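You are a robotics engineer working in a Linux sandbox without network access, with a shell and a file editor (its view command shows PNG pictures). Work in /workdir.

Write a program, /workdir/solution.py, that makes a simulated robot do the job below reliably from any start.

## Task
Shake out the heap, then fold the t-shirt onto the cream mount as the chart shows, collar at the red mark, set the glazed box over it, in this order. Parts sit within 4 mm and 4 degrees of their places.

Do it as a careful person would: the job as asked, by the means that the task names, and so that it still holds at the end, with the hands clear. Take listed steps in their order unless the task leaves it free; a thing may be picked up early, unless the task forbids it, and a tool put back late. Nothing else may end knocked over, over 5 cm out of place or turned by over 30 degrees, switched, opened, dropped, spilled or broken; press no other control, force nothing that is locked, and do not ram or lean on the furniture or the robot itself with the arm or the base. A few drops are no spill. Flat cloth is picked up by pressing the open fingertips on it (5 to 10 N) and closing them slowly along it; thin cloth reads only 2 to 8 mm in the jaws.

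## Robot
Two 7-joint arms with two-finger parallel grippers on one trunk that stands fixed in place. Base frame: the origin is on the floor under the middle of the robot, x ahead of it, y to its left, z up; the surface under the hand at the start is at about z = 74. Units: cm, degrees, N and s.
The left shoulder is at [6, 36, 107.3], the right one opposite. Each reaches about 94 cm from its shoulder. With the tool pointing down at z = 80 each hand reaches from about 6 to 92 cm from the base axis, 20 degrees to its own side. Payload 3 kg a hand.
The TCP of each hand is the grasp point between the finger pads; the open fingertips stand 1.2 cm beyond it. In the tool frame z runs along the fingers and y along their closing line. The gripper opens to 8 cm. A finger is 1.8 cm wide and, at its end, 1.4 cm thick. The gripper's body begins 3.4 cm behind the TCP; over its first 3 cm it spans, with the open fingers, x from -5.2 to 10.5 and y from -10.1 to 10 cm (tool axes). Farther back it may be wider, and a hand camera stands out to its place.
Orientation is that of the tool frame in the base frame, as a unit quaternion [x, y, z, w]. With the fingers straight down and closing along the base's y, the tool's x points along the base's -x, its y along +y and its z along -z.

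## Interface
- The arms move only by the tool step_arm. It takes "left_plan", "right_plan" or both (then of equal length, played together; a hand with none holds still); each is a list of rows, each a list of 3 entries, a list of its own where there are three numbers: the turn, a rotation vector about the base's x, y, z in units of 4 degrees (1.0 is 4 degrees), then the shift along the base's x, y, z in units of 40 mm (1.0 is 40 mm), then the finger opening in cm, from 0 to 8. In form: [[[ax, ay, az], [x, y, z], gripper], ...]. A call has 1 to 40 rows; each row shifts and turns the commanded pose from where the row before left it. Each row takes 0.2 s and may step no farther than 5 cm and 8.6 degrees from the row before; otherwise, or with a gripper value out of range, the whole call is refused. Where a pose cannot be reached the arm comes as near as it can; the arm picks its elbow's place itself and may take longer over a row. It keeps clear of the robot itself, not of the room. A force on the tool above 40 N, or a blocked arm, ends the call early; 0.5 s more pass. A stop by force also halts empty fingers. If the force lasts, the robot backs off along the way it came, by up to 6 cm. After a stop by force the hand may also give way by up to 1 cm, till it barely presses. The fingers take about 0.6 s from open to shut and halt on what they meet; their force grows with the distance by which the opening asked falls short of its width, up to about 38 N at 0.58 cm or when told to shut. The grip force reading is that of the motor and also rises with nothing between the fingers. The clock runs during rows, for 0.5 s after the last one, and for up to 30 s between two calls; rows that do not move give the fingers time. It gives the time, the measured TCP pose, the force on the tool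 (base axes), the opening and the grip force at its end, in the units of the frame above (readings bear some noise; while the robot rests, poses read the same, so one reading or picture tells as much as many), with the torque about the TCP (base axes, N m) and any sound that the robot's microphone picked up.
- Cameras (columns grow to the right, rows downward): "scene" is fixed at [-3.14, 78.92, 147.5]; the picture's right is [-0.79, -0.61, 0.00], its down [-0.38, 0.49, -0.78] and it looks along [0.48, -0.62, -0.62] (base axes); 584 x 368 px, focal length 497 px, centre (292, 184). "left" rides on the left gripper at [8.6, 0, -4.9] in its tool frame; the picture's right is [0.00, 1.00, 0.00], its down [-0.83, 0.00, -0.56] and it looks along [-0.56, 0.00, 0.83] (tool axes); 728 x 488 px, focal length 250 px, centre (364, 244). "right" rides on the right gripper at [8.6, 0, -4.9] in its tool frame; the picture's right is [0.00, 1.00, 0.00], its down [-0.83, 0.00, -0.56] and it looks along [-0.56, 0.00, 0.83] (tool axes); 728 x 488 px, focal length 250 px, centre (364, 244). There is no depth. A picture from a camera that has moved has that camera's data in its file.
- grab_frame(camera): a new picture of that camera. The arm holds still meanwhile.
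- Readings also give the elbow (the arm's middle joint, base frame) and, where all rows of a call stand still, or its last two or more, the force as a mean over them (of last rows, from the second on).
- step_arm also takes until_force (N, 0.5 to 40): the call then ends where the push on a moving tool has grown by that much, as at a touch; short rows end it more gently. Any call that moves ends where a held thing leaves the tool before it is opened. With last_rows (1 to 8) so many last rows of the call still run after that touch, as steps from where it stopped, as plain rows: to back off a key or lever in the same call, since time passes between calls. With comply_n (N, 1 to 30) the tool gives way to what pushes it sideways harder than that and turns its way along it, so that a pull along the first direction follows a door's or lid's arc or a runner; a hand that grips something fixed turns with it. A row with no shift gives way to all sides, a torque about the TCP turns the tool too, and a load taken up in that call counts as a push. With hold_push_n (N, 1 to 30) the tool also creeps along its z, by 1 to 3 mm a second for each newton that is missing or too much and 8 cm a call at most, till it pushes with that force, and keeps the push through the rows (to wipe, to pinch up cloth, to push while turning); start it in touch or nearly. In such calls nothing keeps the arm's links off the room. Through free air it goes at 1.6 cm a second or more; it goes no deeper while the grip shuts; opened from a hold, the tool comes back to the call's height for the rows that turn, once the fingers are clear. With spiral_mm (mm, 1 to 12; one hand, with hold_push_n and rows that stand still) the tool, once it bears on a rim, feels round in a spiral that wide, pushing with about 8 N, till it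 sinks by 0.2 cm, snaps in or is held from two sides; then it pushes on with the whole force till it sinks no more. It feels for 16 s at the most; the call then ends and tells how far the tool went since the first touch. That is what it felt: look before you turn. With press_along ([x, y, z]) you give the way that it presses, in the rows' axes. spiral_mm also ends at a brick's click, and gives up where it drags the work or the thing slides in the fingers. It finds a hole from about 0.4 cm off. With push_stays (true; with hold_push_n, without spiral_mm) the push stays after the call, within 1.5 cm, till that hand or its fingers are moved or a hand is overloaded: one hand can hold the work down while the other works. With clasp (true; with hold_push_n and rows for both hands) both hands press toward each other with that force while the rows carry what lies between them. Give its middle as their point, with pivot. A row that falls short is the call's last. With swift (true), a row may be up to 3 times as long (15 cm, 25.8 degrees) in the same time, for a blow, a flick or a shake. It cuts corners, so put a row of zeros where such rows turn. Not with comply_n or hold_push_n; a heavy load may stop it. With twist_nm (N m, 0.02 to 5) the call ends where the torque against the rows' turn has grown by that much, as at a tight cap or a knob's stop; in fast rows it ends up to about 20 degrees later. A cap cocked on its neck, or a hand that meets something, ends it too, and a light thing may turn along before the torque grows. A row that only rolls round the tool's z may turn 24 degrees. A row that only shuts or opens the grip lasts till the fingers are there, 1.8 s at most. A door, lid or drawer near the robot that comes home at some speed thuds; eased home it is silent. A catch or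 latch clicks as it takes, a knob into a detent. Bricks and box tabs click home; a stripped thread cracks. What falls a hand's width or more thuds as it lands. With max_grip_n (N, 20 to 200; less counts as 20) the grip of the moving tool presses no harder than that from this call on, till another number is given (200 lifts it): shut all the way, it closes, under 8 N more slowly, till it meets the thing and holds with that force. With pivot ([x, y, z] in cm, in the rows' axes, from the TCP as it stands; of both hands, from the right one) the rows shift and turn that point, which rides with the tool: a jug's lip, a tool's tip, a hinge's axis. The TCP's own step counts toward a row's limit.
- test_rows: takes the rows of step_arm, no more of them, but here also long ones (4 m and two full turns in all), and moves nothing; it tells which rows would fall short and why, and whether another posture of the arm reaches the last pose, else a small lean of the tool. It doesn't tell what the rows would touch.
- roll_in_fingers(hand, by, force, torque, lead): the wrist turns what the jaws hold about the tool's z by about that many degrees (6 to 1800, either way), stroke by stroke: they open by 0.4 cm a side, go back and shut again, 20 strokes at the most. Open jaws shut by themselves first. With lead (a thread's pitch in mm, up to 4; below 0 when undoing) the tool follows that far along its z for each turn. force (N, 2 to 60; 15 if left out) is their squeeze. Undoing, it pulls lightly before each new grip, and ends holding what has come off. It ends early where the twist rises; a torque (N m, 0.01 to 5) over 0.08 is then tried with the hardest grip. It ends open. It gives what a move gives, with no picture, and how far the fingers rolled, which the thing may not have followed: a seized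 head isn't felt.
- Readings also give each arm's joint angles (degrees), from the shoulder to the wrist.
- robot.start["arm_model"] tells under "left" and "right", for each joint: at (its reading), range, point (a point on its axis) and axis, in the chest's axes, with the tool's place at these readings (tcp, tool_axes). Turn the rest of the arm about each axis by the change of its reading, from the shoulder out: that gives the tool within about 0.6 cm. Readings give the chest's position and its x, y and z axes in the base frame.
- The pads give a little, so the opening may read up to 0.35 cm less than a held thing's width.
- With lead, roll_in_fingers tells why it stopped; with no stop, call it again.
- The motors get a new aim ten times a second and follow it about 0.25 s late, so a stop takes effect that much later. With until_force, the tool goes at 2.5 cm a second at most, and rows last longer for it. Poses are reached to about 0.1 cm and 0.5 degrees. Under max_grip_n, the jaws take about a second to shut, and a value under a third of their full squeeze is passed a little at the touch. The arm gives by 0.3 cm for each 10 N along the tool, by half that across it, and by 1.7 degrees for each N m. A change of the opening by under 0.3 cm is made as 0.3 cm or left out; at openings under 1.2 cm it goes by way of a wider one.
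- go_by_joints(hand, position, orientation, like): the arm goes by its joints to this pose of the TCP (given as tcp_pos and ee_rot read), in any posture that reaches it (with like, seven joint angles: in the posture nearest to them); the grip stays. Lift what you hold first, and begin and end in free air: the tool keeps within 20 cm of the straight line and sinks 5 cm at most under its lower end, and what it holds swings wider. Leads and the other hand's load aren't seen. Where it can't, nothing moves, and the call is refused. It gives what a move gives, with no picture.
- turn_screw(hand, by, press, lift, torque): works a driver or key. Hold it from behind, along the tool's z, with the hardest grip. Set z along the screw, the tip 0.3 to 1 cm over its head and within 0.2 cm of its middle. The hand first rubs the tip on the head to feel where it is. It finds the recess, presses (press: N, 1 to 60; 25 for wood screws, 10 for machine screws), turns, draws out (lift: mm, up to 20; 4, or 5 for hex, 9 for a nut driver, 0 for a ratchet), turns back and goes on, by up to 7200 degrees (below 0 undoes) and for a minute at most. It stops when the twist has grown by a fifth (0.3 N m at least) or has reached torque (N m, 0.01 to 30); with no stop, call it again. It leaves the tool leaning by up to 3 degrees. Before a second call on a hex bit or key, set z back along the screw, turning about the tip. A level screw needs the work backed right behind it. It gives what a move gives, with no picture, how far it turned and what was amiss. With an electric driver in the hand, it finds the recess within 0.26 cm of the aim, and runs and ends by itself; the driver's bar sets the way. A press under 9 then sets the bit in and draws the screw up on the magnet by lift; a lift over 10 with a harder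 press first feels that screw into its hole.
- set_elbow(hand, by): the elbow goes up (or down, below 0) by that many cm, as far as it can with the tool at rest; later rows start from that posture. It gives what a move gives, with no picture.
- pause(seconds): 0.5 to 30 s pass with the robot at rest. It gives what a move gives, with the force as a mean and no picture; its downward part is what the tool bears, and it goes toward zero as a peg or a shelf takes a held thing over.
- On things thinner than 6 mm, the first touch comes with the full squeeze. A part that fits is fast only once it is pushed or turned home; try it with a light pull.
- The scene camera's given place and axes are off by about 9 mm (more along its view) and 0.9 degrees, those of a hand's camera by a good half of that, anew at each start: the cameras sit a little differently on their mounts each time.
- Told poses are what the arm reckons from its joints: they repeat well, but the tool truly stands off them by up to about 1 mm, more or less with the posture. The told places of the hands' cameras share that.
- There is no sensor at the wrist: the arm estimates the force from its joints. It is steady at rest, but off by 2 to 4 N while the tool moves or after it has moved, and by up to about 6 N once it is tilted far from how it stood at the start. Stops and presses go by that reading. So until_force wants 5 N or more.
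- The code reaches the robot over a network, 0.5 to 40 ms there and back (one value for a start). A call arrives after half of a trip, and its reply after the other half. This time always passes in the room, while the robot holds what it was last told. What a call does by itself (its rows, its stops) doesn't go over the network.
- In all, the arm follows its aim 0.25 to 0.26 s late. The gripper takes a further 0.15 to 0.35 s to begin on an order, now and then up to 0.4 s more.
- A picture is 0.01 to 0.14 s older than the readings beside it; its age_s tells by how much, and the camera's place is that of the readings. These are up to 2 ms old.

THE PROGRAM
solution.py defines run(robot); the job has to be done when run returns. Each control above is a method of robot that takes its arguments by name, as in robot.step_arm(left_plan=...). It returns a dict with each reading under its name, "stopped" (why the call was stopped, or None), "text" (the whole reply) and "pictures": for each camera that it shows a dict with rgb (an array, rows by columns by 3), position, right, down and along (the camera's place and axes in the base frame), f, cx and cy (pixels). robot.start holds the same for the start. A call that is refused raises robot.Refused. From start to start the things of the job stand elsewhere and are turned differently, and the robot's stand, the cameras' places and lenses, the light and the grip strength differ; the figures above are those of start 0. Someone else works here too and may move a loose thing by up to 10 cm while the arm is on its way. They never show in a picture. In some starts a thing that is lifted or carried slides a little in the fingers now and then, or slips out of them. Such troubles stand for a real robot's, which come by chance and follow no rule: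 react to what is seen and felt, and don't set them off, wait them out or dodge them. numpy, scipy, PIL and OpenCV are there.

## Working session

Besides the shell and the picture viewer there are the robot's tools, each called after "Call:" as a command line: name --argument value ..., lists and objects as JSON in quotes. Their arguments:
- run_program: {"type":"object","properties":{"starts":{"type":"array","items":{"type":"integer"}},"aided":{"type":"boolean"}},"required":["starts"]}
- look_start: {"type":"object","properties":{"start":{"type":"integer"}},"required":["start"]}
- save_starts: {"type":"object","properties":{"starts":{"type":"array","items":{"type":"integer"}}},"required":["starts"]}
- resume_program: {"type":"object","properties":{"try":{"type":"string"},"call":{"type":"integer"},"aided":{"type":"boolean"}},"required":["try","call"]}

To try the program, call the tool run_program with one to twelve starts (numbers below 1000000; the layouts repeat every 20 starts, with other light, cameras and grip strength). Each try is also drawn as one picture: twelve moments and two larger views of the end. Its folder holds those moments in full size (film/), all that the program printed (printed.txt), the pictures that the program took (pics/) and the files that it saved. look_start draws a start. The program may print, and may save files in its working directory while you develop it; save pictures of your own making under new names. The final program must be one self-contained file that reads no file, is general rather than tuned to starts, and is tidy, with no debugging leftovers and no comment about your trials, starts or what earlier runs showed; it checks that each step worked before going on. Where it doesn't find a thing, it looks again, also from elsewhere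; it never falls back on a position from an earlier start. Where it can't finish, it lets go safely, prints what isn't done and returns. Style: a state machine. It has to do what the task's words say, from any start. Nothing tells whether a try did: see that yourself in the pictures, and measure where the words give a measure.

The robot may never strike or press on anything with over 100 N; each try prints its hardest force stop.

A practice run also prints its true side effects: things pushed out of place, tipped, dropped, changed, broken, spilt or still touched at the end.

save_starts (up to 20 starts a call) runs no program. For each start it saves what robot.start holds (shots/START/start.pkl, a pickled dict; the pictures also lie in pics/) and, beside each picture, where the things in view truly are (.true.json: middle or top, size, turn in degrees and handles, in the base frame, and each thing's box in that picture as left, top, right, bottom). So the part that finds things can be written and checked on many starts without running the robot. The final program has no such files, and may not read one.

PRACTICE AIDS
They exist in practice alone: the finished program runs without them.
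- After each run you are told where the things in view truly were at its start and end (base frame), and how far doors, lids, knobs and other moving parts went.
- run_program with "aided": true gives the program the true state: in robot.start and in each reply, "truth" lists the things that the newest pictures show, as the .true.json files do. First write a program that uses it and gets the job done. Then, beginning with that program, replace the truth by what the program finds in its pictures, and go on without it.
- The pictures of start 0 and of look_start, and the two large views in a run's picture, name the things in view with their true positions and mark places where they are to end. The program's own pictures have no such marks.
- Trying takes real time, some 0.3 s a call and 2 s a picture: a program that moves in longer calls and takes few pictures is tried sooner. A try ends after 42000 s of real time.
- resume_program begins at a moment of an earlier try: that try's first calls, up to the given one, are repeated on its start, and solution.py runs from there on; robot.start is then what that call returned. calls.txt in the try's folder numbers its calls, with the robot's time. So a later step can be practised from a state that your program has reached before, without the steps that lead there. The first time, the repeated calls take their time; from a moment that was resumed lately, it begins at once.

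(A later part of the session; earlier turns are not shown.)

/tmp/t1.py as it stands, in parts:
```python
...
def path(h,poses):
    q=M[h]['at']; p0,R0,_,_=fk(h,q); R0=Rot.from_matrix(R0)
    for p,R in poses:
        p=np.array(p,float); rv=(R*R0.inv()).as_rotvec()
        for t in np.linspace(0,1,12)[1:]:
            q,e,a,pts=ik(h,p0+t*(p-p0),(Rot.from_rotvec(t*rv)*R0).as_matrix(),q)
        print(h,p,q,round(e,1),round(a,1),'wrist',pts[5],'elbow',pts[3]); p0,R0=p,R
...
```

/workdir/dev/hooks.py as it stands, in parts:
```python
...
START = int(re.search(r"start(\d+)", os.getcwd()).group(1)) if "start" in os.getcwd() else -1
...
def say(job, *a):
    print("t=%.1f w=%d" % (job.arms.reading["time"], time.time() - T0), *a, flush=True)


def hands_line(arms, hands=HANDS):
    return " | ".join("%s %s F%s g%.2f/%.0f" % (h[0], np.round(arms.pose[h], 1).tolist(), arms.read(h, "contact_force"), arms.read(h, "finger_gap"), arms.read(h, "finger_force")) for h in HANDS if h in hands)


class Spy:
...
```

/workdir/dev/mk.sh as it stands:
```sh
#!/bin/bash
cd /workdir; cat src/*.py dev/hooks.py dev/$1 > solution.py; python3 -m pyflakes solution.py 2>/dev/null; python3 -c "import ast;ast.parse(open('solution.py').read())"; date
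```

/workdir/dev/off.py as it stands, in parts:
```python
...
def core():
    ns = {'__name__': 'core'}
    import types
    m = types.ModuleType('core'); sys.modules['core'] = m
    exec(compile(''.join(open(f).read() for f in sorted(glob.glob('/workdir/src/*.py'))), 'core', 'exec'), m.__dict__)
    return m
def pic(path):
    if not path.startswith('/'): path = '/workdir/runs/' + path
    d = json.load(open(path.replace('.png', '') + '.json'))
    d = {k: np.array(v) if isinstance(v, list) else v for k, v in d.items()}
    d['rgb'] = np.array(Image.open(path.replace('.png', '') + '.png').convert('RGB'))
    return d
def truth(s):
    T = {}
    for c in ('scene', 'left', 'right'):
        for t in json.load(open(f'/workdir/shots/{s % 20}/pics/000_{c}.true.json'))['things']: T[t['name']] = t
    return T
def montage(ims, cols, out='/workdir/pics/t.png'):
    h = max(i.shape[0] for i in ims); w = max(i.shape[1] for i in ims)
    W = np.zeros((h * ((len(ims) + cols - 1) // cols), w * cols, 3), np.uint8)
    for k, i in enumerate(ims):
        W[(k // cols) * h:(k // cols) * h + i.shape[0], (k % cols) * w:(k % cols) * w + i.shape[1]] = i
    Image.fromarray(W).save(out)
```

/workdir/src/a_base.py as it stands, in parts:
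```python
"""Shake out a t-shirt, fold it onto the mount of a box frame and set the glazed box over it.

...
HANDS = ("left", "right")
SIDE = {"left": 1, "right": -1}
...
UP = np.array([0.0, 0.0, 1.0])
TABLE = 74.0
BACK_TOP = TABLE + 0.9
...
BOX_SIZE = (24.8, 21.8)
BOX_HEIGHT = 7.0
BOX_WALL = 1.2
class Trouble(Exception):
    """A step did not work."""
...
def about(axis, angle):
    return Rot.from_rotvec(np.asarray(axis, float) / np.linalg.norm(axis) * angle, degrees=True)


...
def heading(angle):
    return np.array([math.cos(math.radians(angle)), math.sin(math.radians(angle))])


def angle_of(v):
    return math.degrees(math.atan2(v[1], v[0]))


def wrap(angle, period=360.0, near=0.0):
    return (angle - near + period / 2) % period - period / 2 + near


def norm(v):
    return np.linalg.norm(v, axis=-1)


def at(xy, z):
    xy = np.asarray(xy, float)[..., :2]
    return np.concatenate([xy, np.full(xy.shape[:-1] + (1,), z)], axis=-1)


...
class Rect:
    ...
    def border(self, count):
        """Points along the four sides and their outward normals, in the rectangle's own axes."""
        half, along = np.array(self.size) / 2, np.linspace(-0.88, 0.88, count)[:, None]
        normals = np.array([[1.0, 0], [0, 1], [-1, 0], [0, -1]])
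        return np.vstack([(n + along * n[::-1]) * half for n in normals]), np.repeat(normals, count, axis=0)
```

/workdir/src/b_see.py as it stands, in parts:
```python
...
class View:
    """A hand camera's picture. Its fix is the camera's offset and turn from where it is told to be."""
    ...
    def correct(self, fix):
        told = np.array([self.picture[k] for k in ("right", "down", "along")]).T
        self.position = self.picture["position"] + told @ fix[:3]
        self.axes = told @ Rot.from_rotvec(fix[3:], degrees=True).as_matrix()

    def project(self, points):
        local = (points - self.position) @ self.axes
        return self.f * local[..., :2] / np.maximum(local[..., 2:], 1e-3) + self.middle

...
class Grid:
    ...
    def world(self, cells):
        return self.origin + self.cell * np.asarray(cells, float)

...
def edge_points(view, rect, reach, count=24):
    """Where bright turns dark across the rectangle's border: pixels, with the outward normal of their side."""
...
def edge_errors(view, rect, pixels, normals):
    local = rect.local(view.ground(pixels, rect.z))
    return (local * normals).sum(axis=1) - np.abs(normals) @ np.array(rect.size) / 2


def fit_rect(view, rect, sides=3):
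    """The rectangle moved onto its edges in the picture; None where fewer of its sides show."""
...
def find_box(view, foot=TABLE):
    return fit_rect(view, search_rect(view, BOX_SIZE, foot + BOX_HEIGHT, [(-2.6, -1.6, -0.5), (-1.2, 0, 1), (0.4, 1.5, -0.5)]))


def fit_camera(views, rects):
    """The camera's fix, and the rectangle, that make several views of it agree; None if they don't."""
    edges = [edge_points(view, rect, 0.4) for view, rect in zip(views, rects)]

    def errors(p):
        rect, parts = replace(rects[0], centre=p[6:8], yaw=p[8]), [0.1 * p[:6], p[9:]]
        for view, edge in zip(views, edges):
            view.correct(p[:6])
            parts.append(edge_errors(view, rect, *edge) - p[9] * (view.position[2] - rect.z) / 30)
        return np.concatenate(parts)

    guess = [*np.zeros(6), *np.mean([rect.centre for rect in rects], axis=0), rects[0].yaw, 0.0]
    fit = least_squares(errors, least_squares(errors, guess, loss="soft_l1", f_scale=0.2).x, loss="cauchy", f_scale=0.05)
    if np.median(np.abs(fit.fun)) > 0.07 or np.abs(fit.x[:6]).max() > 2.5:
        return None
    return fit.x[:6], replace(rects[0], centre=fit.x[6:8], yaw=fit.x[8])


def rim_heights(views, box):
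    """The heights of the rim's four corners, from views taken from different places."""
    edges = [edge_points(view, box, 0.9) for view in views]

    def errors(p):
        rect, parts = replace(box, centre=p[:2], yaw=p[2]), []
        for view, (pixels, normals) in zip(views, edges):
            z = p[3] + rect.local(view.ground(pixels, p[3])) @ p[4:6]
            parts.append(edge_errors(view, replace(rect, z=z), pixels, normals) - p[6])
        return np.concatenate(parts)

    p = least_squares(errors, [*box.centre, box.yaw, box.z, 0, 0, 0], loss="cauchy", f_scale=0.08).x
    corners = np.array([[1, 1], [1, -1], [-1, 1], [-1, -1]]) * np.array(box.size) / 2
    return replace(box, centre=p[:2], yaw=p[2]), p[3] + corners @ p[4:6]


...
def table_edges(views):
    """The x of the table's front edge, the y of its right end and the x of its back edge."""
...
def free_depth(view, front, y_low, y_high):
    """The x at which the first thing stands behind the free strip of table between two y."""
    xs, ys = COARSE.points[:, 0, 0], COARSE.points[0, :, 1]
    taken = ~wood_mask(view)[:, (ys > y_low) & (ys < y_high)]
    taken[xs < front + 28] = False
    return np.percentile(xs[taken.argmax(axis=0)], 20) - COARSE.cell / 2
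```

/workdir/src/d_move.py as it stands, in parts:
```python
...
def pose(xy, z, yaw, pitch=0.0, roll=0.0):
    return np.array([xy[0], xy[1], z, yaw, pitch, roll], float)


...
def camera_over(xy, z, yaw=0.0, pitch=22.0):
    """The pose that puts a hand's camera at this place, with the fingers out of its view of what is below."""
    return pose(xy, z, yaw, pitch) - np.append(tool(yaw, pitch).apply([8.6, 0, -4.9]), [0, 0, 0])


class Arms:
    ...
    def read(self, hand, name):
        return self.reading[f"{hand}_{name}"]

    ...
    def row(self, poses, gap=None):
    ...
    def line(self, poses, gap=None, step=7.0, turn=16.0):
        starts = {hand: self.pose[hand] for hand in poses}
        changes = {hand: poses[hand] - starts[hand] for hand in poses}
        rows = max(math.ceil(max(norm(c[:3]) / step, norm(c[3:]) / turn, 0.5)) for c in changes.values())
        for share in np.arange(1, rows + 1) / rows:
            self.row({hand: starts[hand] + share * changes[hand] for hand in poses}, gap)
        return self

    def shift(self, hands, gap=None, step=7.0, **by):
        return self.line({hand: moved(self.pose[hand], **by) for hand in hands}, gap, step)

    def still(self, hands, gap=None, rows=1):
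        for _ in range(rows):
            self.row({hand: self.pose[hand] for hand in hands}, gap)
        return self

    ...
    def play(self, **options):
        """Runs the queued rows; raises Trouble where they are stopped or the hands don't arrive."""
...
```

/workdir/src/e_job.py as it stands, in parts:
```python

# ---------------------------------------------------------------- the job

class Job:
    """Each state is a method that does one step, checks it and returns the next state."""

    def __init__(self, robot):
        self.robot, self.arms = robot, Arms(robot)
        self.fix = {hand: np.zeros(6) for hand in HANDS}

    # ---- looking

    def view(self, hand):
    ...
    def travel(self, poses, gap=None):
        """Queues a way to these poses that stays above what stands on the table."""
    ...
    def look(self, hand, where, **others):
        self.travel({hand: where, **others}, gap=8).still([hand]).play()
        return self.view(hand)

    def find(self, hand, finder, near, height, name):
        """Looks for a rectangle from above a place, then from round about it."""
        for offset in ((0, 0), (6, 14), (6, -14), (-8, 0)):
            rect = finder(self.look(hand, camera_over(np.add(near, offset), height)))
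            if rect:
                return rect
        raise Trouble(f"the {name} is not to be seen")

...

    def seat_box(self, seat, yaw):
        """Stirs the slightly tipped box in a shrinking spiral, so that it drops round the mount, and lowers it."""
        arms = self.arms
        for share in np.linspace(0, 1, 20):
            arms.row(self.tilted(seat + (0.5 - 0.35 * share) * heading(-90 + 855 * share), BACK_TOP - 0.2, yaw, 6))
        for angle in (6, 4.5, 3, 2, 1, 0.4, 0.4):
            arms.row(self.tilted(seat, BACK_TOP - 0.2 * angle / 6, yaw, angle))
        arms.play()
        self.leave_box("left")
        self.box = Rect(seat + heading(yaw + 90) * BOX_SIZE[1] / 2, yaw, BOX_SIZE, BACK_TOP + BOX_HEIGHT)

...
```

```bash
cd /workdir; cat > /tmp/a.py <<'E'
import sys; sys.path.insert(0,'/workdir/dev')
from off import *
C=core()
ims=[]
for s in (46,49,0,1,2,43,44,45,47,48,50,51):
    fs=sorted(glob.glob(f'runs/009_start{s}/pics/*_right.png'))[1:5]
    V=[C.View(pic('/workdir/'+f),np.zeros(6)) for f in fs]
    b=C.find_box(V[0]); rs=[C.fit_rect(v,b) for v in V[1:]]
    T=truth(s); m=np.array(T['cream mount']['centre'])
    print(s,b.centre.round(1),round(b.yaw,1),[r and (r.centre.round(1).tolist(),round(r.yaw,1)) for r in rs], (np.array(C.table_edges(V[1:]))-m[[0,1,0]]).round(1), (np.array(C.table_edges(V))-m[[0,1,0]]).round(1))
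    if s in(46,49):
        for v in V:
            im=v.rgb.clip(0,255).astype(np.uint8).copy()
            px,_=C.edge_points(v,b,1.2)
            for p in px: cv2.circle(im,tuple(np.round(p).astype(int)),2,(255,0,0),-1)
            for p in v.project(C.at(b.world(b.border(24)[0]),b.z)): cv2.circle(im,tuple(np.round(p).astype(int)),1,(0,0,255),-1)
            ims.append(cv2.resize(im[::-1,::-1],None,fx=.6,fy=.6,interpolation=cv2.INTER_AREA))
montage(ims,4)
E
python3 /tmp/a.py
```

```text
46 [41.3 -7.2] -32.3 [None, None, ([41.4, -7.1], np.float64(-32.2))] [-20.  -90.   37.6] [-22. -91.  39.]
49 [47.4 -4.7] 76.5 [([48.7, -4.4], np.float64(76.5)), ([48.2, -5.2], np.float64(76.6)), ([47.4, -4.7], np.float64(76.5))] [-20.5 -90.   39.1] [-21.5 -90.5  39.5]
0 [ 48.6 -11.8] 79.2 [([49.8, -11.4], np.float64(79.1)), ([49.4, -12.1], np.float64(79.3)), ([48.7, -11.8], np.float64(79.2))] [-19. -90.  39.] [-20. -90.  39.]
1 [43.  -3.4] 67.9 [([43.1, -3.3], np.float64(67.9)), ([43.0, -3.4], np.float64(67.9)), ([43.0, -3.3], np.float64(67.8))] [-20.5 -90.   37.1] [-20.5 -90.   40.5]
2 [43.1 -3.1] 78.3 [([42.7, -3.3], np.float64(78.2)), ([42.7, -3.0], np.float64(78.4)), ([43.0, -3.0], np.float64(78.5))] [-20.5 -89.5  34.6] [-20.5 -90.   40.5]
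43 [44.2  0.4] -20.7 [([43.3, 0.5], np.float64(-20.8)), ([43.7, 0.9], np.float64(-20.7)), ([44.1, 0.6], np.float64(-20.7))] [-20.  -89.5  36.6] [-20.  -89.5  40. ]
44 [43.2 -4.4] -12.1 [([44.2, -4.3], np.float64(-12.0)), ([43.8, -4.8], np.float64(-12.0)), ([43.1, -4.4], np.float64(-11.9))] [-20.  -89.5  38.5] [-21.  -89.5  38.5]
45 [ 42.9 -12.4] -19.5 [([43.3, -12.5], np.float64(-19.5)), ([43.0, -12.6], np.float64(-19.4)), ([42.9, -12.3], np.float64(-19.4))] [-21.  -90.5  41.5] [-21.  -90.5  41.5]
47 [ 42.6 -11.8] 85.9 [([42.3, -12.2], np.float64(85.8)), ([42.3, -11.9], np.float64(85.8)), ([42.6, -11.8], np.float64(85.9))] [-21.  -90.   39.5] [-21. -90.  40.]
48 [51.6  9.6] -67.5 [([52.7, 9.5], np.float64(-67.2)), ([52.0, 9.2], np.float64(-67.2)), ([51.6, 9.7], np.float64(-67.1))] [-20.5 -90.   34.5] [-21.5 -90.   39. ]
50 [42.7  2. ] 78.0 [([44.3, 1.6], np.float64(78.0)), ([43.4, 1.0], np.float64(78.0)), ([42.7, 1.9], np.float64(78.1))] [-21. -90.  35.] [-21.5 -90.   39.5]
51 [47.6 -4.5] -92.5 [([47.8, -3.2], np.float64(-92.5)), ([48.2, -3.9], np.float64(-92.4)), ([47.6, -4.4], np.float64(-92.5))] [-20.  -89.5  40.5] [-20.5 -91.   40.5]
```

View /workdir/pics/t.png

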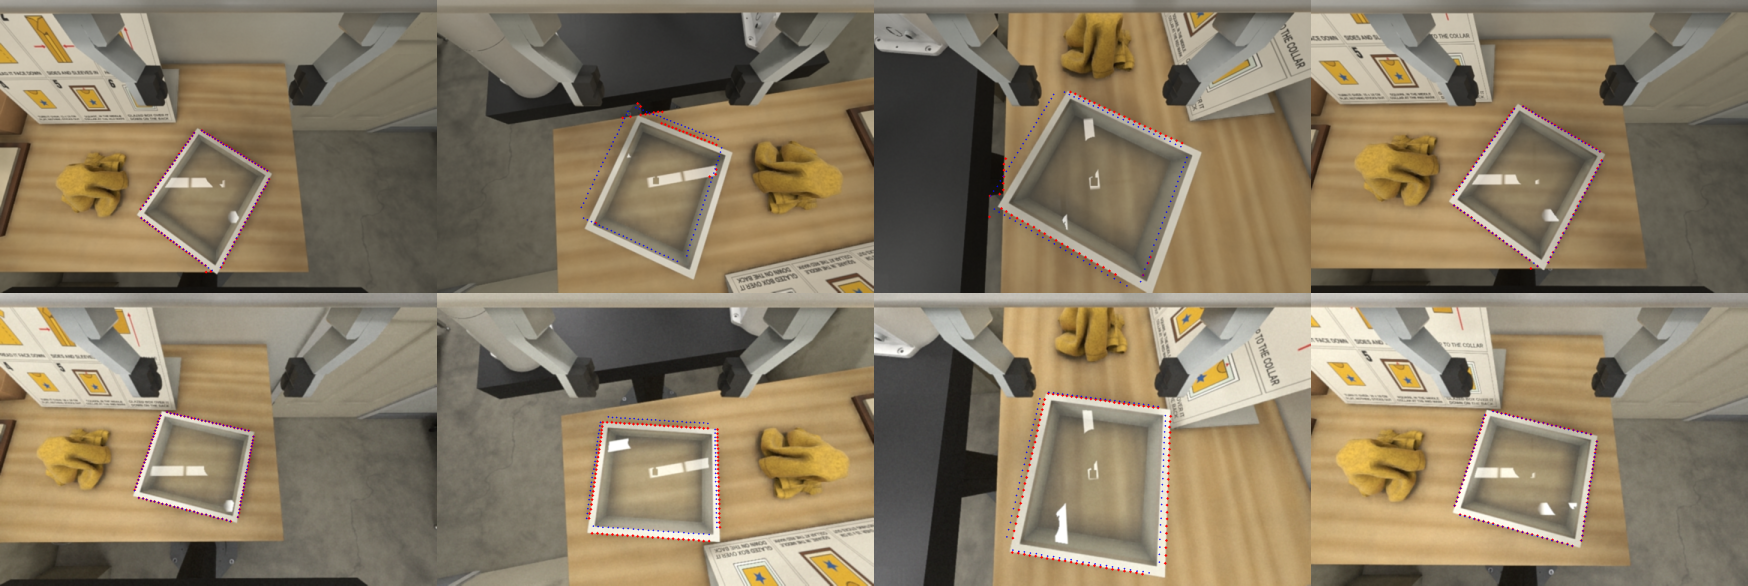

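```bash
cd /workdir; cat > /tmp/a.py <<'E'
import sys; sys.path.insert(0,'/workdir/dev')
from off import *
from dataclasses import replace
from scipy.optimize import least_squares
C=core()
np.set_printoptions(suppress=True,linewidth=200)
def fit_camera(views, rects, sig):
    edges = [C.edge_points(view, rect, 0.4) for view, rect in zip(views, rects)]
    def errors(p):
        rect, parts = replace(rects[0], centre=p[6:8], yaw=p[8]), [sig * p[:6], p[9:]]
        for view, edge in zip(views, edges):
            view.correct(p[:6])
            parts.append(C.edge_errors(view, rect, *edge) - p[9] * (view.position[2] - rect.z) / 30)
        return np.concatenate(parts)
    guess = [*np.zeros(6), *np.mean([rect.centre for rect in rects], axis=0), rects[0].yaw, 0.0]
    fit = least_squares(errors, least_squares(errors, guess, loss="soft_l1", f_scale=0.2).x, loss="cauchy", f_scale=0.05)
    return fit
for s in (46,49,0,1,2,43,44,45,47,48,50,51):
  for h,f,name in (('right',C.find_box,'glazed box'),('left',C.find_mount,'cream mount')):
    fs=sorted(glob.glob(f'runs/009_start{s}/pics/*_{h}.png'))[2:5]
    V=[C.View(pic('/workdir/'+x),np.zeros(6)) for x in fs]
    rs=[f(v) for v in V]
    T=truth(s)
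    if not all(rs): print(s,h,rs); continue
    fit=fit_camera(V,rs,0.1)
    print(s,h,fit.x[:6].round(2),(fit.x[6:8]-T[name]['centre'][:2]).round(2) if name in T else '',round(fit.x[9],2),np.median(abs(fit.fun)).round(3),V[0].f, [round(v.picture['age_s'],2) for v in V])
E
python3 /tmp/a.py
```

```text
46 right [ 0.66  0.94  0.34 -0.39  0.06  0.  ] [ 0.01 -0.14] -0.04 0.006 250.2 [0.05, 0.04, 0.05]
46 left [-0.16  0.01 -0.47 -0.28 -0.1  -0.23] [-0.   -0.05] 0.0 0.008 250.2 [0.03, 0.04, 0.03]
49 right [ 0.26  0.49  0.11 -0.15  1.03 -5.05] [0.03 0.04] -0.01 0.006 250.2 [0.04, 0.03, 0.03]
49 left [ 0.13  0.23  0.14 -0.48 -0.2   0.07] [-0.13  0.03] 0.02 0.008 250.2 [0.04, 0.05, 0.04]
0 right [ 0.19  0.29 -0.14 -0.52  0.12 -0.02] [-0.08  0.03] -0.02 0.007 250.2 [0.1, 0.1, 0.07]
0 left [-0.21  0.02 -0.34  0.26 -0.62 -0.06] [-0.06  0.03] -0.01 0.005 250.2 [0.07, 0.07, 0.09]
1 right [-0.17  0.15 -0.1   0.13  0.27  0.1 ] [-0.04 -0.04] 0.02 0.006 250.2 [0.04, 0.04, 0.04]
1 left [-0.04 -0.1  -0.61  0.64 -0.57 -0.06] [-0.03 -0.02] 0.03 0.006 250.2 [0.03, 0.03, 0.01]
2 right [-0.34  0.12 -0.53  0.26  0.31 -0.11] [ 0.07 -0.04] 0.03 0.01 250.2 [0.13, 0.12, 0.12]
2 left [-0.25  0.02 -0.84  0.12  0.04 -0.01] [-0.05  0.01] 0.01 0.008 250.2 [0.12, 0.11, 0.11]
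43 right [-0.14 -0.26 -0.59  0.05  0.14  0.08] [-0.04  0.02] -0.02 0.008 250.2 [0.04, 0.05, 0.04]
43 left [-0.09 -0.69  0.45 -0.05  0.73 -0.11] [ 0.09 -0.05] 0.04 0.01 250.2 [0.02, 0.04, 0.04]
44 right [ 0.35  0.58 -0.59 -0.19 -0.42  0.05] [-0.12 -0.06] 0.0 0.012 250.2 [0.13, 0.13, 0.14]
44 left [ 0.06  0.17  0.33  0.12 -0.3  -0.11] [-0.11  0.04] -0.02 0.012 250.2 [0.12, 0.11, 0.11]
45 right [-0.14  0.12  0.76  0.11  0.11  0.03] [ 0.06 -0.1 ] 0.0 0.008 250.2 [0.05, 0.03, 0.04]
45 left [-0.    0.29  0.74 -0.3   0.17 -0.  ] [ 0. -0.] 0.01 0.005 250.2 [0.03, 0.04, 0.03]
47 right [-0.05 -0.13 -0.28 -0.09 -0.2  -0.17] [-0.11 -0.04] -0.0 0.008 250.2 [0.02, 0.03, 0.03]
47 left [ 0.11  0.56  0.41 -0.17 -0.27 -0.17] [-0.05 -0.02] 0.02 0.01 250.2 [0.06, 0.03, 0.04]
48 right [-0.09  0.31  0.06 -0.38  0.09 -0.12] [-0.16  0.19] 0.02 0.008 250.2 [0.05, 0.02, 0.05]
48 left [-0.06  0.34  0.25  0.05 -0.29  0.01] [-0.07 -0.04] 0.02 0.007 250.2 [0.02, 0.05, 0.02]
50 right [ 0.05  0.74  0.35 -0.04 -0.23  0.07] [-0.01  0.04] 0.01 0.008 250.2 [0.03, 0.03, 0.05]
50 left [-0.11 -0.31 -0.8  -0.03 -0.29 -0.26] [-0.01  0.03] 0.0 0.007 250.2 [0.04, 0.05, 0.03]
51 right [0.21 0.13 0.12 0.15 0.7  0.01] [0.04 0.12] 0.01 0.008 250.2 [0.03, 0.04, 0.04]
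51 left [ 0.25  0.04  0.18 -0.05  0.51  0.06] [ 0.04 -0.  ] -0.0 0.008 250.2 [0.03, 0.04, 0.02]
```

```bash
cd /workdir; python3 - <<'E'
import re
s=open('src/b_see.py').read()
a=s.index("def fit_camera"); b=s.index("def rim_heights")
s=s[:a]+'''def fit_camera(views, rects):
    """The camera's fix, and the rectangle, that make several views of it agree; None if they don't."""
    edges = [edge_points(view, rect, 0.4) for view, rect in zip(views, rects)]

    def errors(p, scale):
        rect, parts = replace(rects[0], centre=p[6:8], yaw=p[8]), []
        for view, edge in zip(views, edges):
            view.correct(p[:6])
            parts.append(edge_errors(view, rect, *edge) - p[9] * (view.position[2] - rect.z) / 30)
        parts = np.concatenate(parts)
        return np.concatenate([np.sign(parts) * scale * np.sqrt(np.log1p((parts / scale) ** 2)), 0.1 * p[:6], p[9:]])

    p = [*np.zeros(6), *np.mean([rect.centre for rect in rects], axis=0), rects[0].yaw, 0.0]
    for scale in (1.0, 0.2, 0.05):
        p = least_squares(errors, p, args=(scale,)).x
    if np.median(np.abs(errors(p, 1.0))) > 0.06 or np.abs(p[:6]).max() > 2.8:
        return None
    return p[:6], replace(rects[0], centre=p[6:8], yaw=p[8])


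'''+s[b:]
open('src/b_see.py','w').write(s)

s=open('src/e_job.py').read()
a=s.index("    def find(self"); b=s.index("    def seat_box")
s=s[:a]+'''    def look_at(self, hand, xy, height, **others):
        """A picture from above a place; one that is far off is seen aslant."""
        ahead = max(0.0, xy[0] - 56)
        return self.look(hand, camera_over((xy[0] - ahead, xy[1]), TABLE + height, pitch=22 - ahead / 2), **others)

    def find(self, hand, finder, near, height, name):
        """Looks for a rectangle from above a place, then from round about it; returns it and the view."""
        for offset in ((0, 0), (4, 12), (4, -12), (-8, 0)):
            view = self.look_at(hand, np.add(near, offset), height)
            rect = finder(view)
            if rect:
                return rect, view
        raise Trouble(f"the {name} is not to be seen")

    def calibrate(self, hand, finder, near, name):
        """Learns how the hand's camera sits from four views of a rectangle; returns that and the views."""
        rect, first = self.find(hand, finder, near, 44, name)
        views = [first] + [self.look(hand, camera_over(rect.centre + offset, rect.z + height, -SIDE[hand] * yaw))
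                           for yaw, height, offset in ((170, 31, (2, -6)), (85, 25, (5, 0)), (0, 31, (-3, 7)))]
        rects = [fit_rect(view, rect, sides=4) or finder(view) for view in views]
        found = all(rects) and fit_camera(views, [replace(r, yaw=wrap(r.yaw, 180, rect.yaw)) for r in rects])
        if not found:
            raise Trouble(f"the {hand} camera's views do not agree")
        self.fix[hand] = found[0]
        return found[1], views

    def survey(self):
        starts = {"left": (45, 55), "right": (45, -8)}
        self.travel({hand: camera_over(xy, TABLE + 44) for hand, xy in starts.items()}, gap=8).play()
        self.mount, _ = self.calibrate("left", find_mount, starts["left"], "mount")
        self.box, views = self.calibrate("right", find_box, starts["right"], "box")
        self.front, self.right, self.back = table_edges(views)
        self.middle = max(self.right + 25, 0.0)
        self.bay = np.array([self.front + 30, self.right + 12])
        return self.park_box

    # ---- the box

    def grip_wall(self, hand, box, facing, pitch=0.0):
        """Takes the rim in the middle of the wall that faces this way; returns the box as last seen."""
        arms = self.arms

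        def grip(seen, lift, lean):
            normal = wrap(seen.yaw, 90, facing)
            depth = np.abs(seen.axes @ heading(normal)) @ seen.size / 2 - BOX_WALL / 2
            return {hand: pose(seen.centre + depth * heading(normal), seen.z + grip_height(pitch) + lift, normal - 90, lean)}

        self.travel(grip(box, 5, 34), gap=4).still([hand]).play()
        box = fit_rect(self.view(hand), box, sides=2)
        if not box:
            raise Trouble("the box is no longer where it was seen")
        arms.line(grip(box, 3, pitch)).still([hand]).play()
        arms.line(grip(box, 0, pitch), step=0.7).still([hand]).still([hand], gap=0).play()
        if abs(arms.read(hand, "finger_gap") - BOX_WALL) > 0.4:
            raise Trouble("the rim is not between the fingers")
        return box

    def slide_box(self, hand, box, route):
        """Slides the gripped box through (centre, turn from its first yaw) waypoints."""
        start, arm = self.arms.pose[hand], self.arms.pose[hand][:2] - box.centre
        here = np.append(box.centre, 0.0)
        for centre, turn in route:
            there = np.append(centre, turn)
            rows = math.ceil(max(norm((there - here)[:2]) / 2.5, abs(there[2] - here[2]) / 7, 0.5))
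            for x, y, angle in np.linspace(here, there, rows + 1)[1:]:
                xy = [x, y] + norm(arm) * heading(angle_of(arm) + angle)
                self.arms.row({hand: pose(xy, start[2], start[3] + angle, start[4])})
            here = there
        self.arms.play()
        if self.arms.read(hand, "finger_gap") < 0.6:
            raise Trouble("the box slipped from the fingers")
        self.box = replace(box, centre=here[:2], yaw=box.yaw + here[2])

    def leave_box(self, hand):
        self.arms.still([hand], gap=3.5).shift([hand], z=5, step=2.5).play()

    def park_box(self):
        """Slides the box into the far right corner, long wall to the robot: that frees the table for the shirt."""
        corner = np.array([self.back - BOX_SIZE[1] / 2 - 2, self.bay[1]])
        box, view = self.find("right", find_box, self.box.centre, 38, "box")
        self.box, askew = box, wrap(90 - box.yaw, 180)
        if box.centre[0] > corner[0] - 2.5 and box.centre[1] < corner[1] + 5:
            view = self.look("right", camera_over((self.front + 22, self.middle - 5), TABLE + 42, pitch=10))
            self.far = free_depth(view, self.front, self.right + 3, self.middle + 28)
            return self.shake_out
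        if box.centre[0] > self.bay[0] + 4 or (norm(box.centre - self.bay) < 3 and abs(askew) < 10):
            box = self.grip_wall("right", box, 180)
            askew = wrap(askew, 90)
            self.slide_box("right", box, [((box.centre[0], corner[1]), askew), (corner, askew)])
        else:
            facing = wrap(box.yaw, 90, 100)
            box = self.grip_wall("right", box, facing)
            turn = wrap(askew, 180, 135 - facing)
            route = [((box.centre[0], min(box.centre[1], self.bay[1] + 3)), 0), (self.bay, 0), (self.bay, turn)]
            self.slide_box("right", box, route + [(corner, turn)] * (facing + turn > 135))
        self.leave_box("right")
        return self.park_box

    def fetch_box(self):
        """Slides the box out of its corner to where the left hand can take its long wall."""
        box, _ = self.find("right", find_box, self.box.centre, 38, "box")
        self.box = box
        if box.centre[0] > self.front + 26 and box.centre[1] < self.bay[1] + 12:
            facing = wrap(box.yaw, 90, 180 if box.centre[0] > self.bay[0] + 4 else 110)
            box = self.grip_wall("right", box, facing)
            turn = 90 - facing
            route = [(self.bay, 0), (self.bay, turn), (self.bay + [-11, 3], turn), (self.bay + [-12, 14], turn)]
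            self.slide_box("right", box, route)
            self.leave_box("right")
        return self.set_box

    def tilted(self, foot, z, yaw, angle):
        """The left hand's pose when the box stands on its right lower edge, whose middle is at foot."""
        rim = [0, BOX_SIZE[1] - BOX_WALL / 2, BOX_HEIGHT + grip_height(CARRY_PITCH)]
        offset = (about(UP, yaw) * about([1, 0, 0], angle)).apply(rim)
        return {"left": pose(foot + offset[:2], z + offset[2], yaw, CARRY_PITCH, angle)}

    def set_box(self):
        """The rim gives too little hold to carry the box level: it is tipped up, carried hanging and tipped down."""
        arms, steep = self.arms, 70
        self.travel({"right": pose((self.front + 20, self.right - 18), TABLE + 32, 20)}).play()
        mount = self.mount = self.find("left", find_mount, self.mount.centre, 31, "mount")[0]
        self.box, _ = self.find("left", find_box, self.box.centre, 38, "box")
        box = self.grip_wall("left", self.box, wrap(self.box.yaw, 180) + 90, CARRY_PITCH)
        yaw = wrap(mount.yaw, 180)
        across = heading(yaw + 90)
        beside = mount.centre - 27 * across - 3 * heading(yaw)
        self.slide_box("left", box, [(beside, wrap(yaw - box.yaw, 180))])
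        foot, seat = beside - across * BOX_SIZE[1] / 2, mount.centre - across * BOX_SIZE[1] / 2
        for angle in (1.5, 4, 8, *range(13, steep, 6), steep):
            arms.row(self.tilted(foot, TABLE - 0.15 * min(1, angle / 8), yaw, angle))
        arms.play()
        arms.line(self.tilted(foot, BACK_TOP + 1, yaw, steep), step=0.7)
        arms.line(self.tilted(seat + 0.3 * across, BACK_TOP + 1, yaw, steep), step=2.0).play()
        for angle in (*range(steep, 10, -4), 8, 6):
            height, inward = np.interp(angle, [25, 58, steep], [-0.2, 0, 0.7]), np.interp(angle, [10, 30], [0, 0.3])
            arms.row(self.tilted(seat + inward * across, BACK_TOP + height, yaw, angle))
        arms.play()
        self.seat_box(seat, yaw)
        return self.check_box

'''+s[b:]
s=s.replace('''# ---------------------------------------------------------------- the job

class Job:''','''# ---------------------------------------------------------------- the job

CARRY_PITCH = 10.0  # leaning the hand keeps the elbow from folding to its limit


def grip_height(pitch):
    """How far above the rim the TCP stays, so that the inner finger clears the glass."""
    return 0.15 + 0.8 * math.sin(math.radians(pitch))


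class Job:''')
open('src/e_job.py','w').write(s)
E
cat > dev/exp_b2.py <<'E'


class Dev(Job):
    def shake_out(self):
        m = np.array(truth("cream")["centre"])
        say(self, "mount err", (self.mount.centre - m[:2]).round(2), round(self.mount.yaw, 2), "box err", (self.box.centre - truth("glazed")["centre"][:2]).round(2), "fix", self.fix["left"].round(1), self.fix["right"].round(1))
        say(self, "table", self.front - m[0], self.right - m[1], round(self.back - m[0], 1), "far", round(self.far - m[0], 1), "true", round(truth("chart")["centre"][0] - 9.65 - m[0], 1), "box", (self.box.centre - m[:2]).round(1))
        a, hc = self.arms, truth("shirt")["centre"]
        if START in (0, 1):
            y, yaw = (11.3, 90) if START == 0 else (17, 45)
            P = lambda x, z: {h: pose((x, SIDE[h] * y), z, -yaw * SIDE[h]) for h in HANDS}
            self.travel(P(44, 88), gap=4).play()
            for x, z in [(x, 88) for x in np.arange(41, 24, -1.0)] + [(25, z) for z in (85, 82, 79, 82, 85, 88)] + [(x, 88) for x in np.arange(26.5, 52, 1.5)]:
                t = a.reading["time"]
                a.line(P(x, z)).play()
                self.robot.log.write("SW %.1f %.0f dt %.2f %s %s\n" % (x, z, a.reading["time"] - t, np.round(a.read("left", "joint angles")).astype(int).tolist(), np.round(a.read("right", "joint angles")).astype(int).tolist()))
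            self.travel({"right": pose((40, -20), 105, 0)}).play()
        self.travel({"left": pose(hc, 90, 0)}, gap=6).line({"left": pose(hc, 77.5, 0)}, step=4).still(["left"], gap=0)
        a.line({"left": pose(hc, 108, 0)}).line({"left": pose(m[:2] + (0, 5), 108, 0)}).line({"left": pose((min(m[0] + 28, 76), m[1] + 8), 105, 0)}).line({"left": pose((min(m[0] + 28, 76), m[1] + 8), 87, 0)}).still(["left"], gap=6)
        a.line({"left": pose(m[:2] + (10, 0), 108, 0)}).play()
        return self.fetch_box


def run(robot):
    job = Dev(Spy(robot))
    state, troubles = job.survey, 0
    while state:
        try:
            name, state = state.__name__, state()
            say(job, name, "done")
        except Trouble as e:
            say(job, "TROUBLE", state.__name__, e, hands_line(job.arms))
            troubles += 1
            if troubles > 3 or "no longer" not in str(e):
                job.view("left"); job.view("right")
                return
E
dev/mk.sh exp_b2.py; sed -n 1,12p dev/exp_k.py >/dev/null; python3 - <<'E'
import sys; sys.path.insert(0,'/workdir/dev')
from off import *
C=core()
for s in (46,49,50):
    fs=sorted(glob.glob(f'runs/009_start{s}/pics/*_right.png'))[1:5]
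    V=[C.View(pic('/workdir/'+x),np.zeros(6)) for x in fs]
    t=time.time(); rs=[C.find_box(v) for v in V]; t1=time.time()
    print(C.fit_camera(V,rs), t1-t, time.time()-t1)
E
```

```text
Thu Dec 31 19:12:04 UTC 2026
(array([ 0.61628264,  0.96176018,  0.30156547, -0.37113389,  0.05839326,
        0.29817623]), Rect(centre=array([42.61645456, -6.44765871]), yaw=np.float64(-32.55007399541745), size=(24.8, 21.8), z=81.0)) 0.7297556400299072 0.024698972702026367
(array([ 0.22514661,  0.55481049,  0.10510465, -0.08437185, -0.09700581,
        0.09258901]), Rect(centre=array([48.04178848, -4.5165938 ]), yaw=np.float64(76.39307754163494), size=(24.8, 21.8), z=81.0)) 0.7469611167907715 0.022454023361206055
(array([-0.0012066 ,  0.74271255,  0.35198576, -0.02401413, -0.10268061,
       -0.04795312]), Rect(centre=array([43.49180371,  1.84370812]), yaw=np.float64(78.04552985619566), size=(24.8, 21.8), z=81.0)) 0.7274837493896484 0.02130889892578125
```

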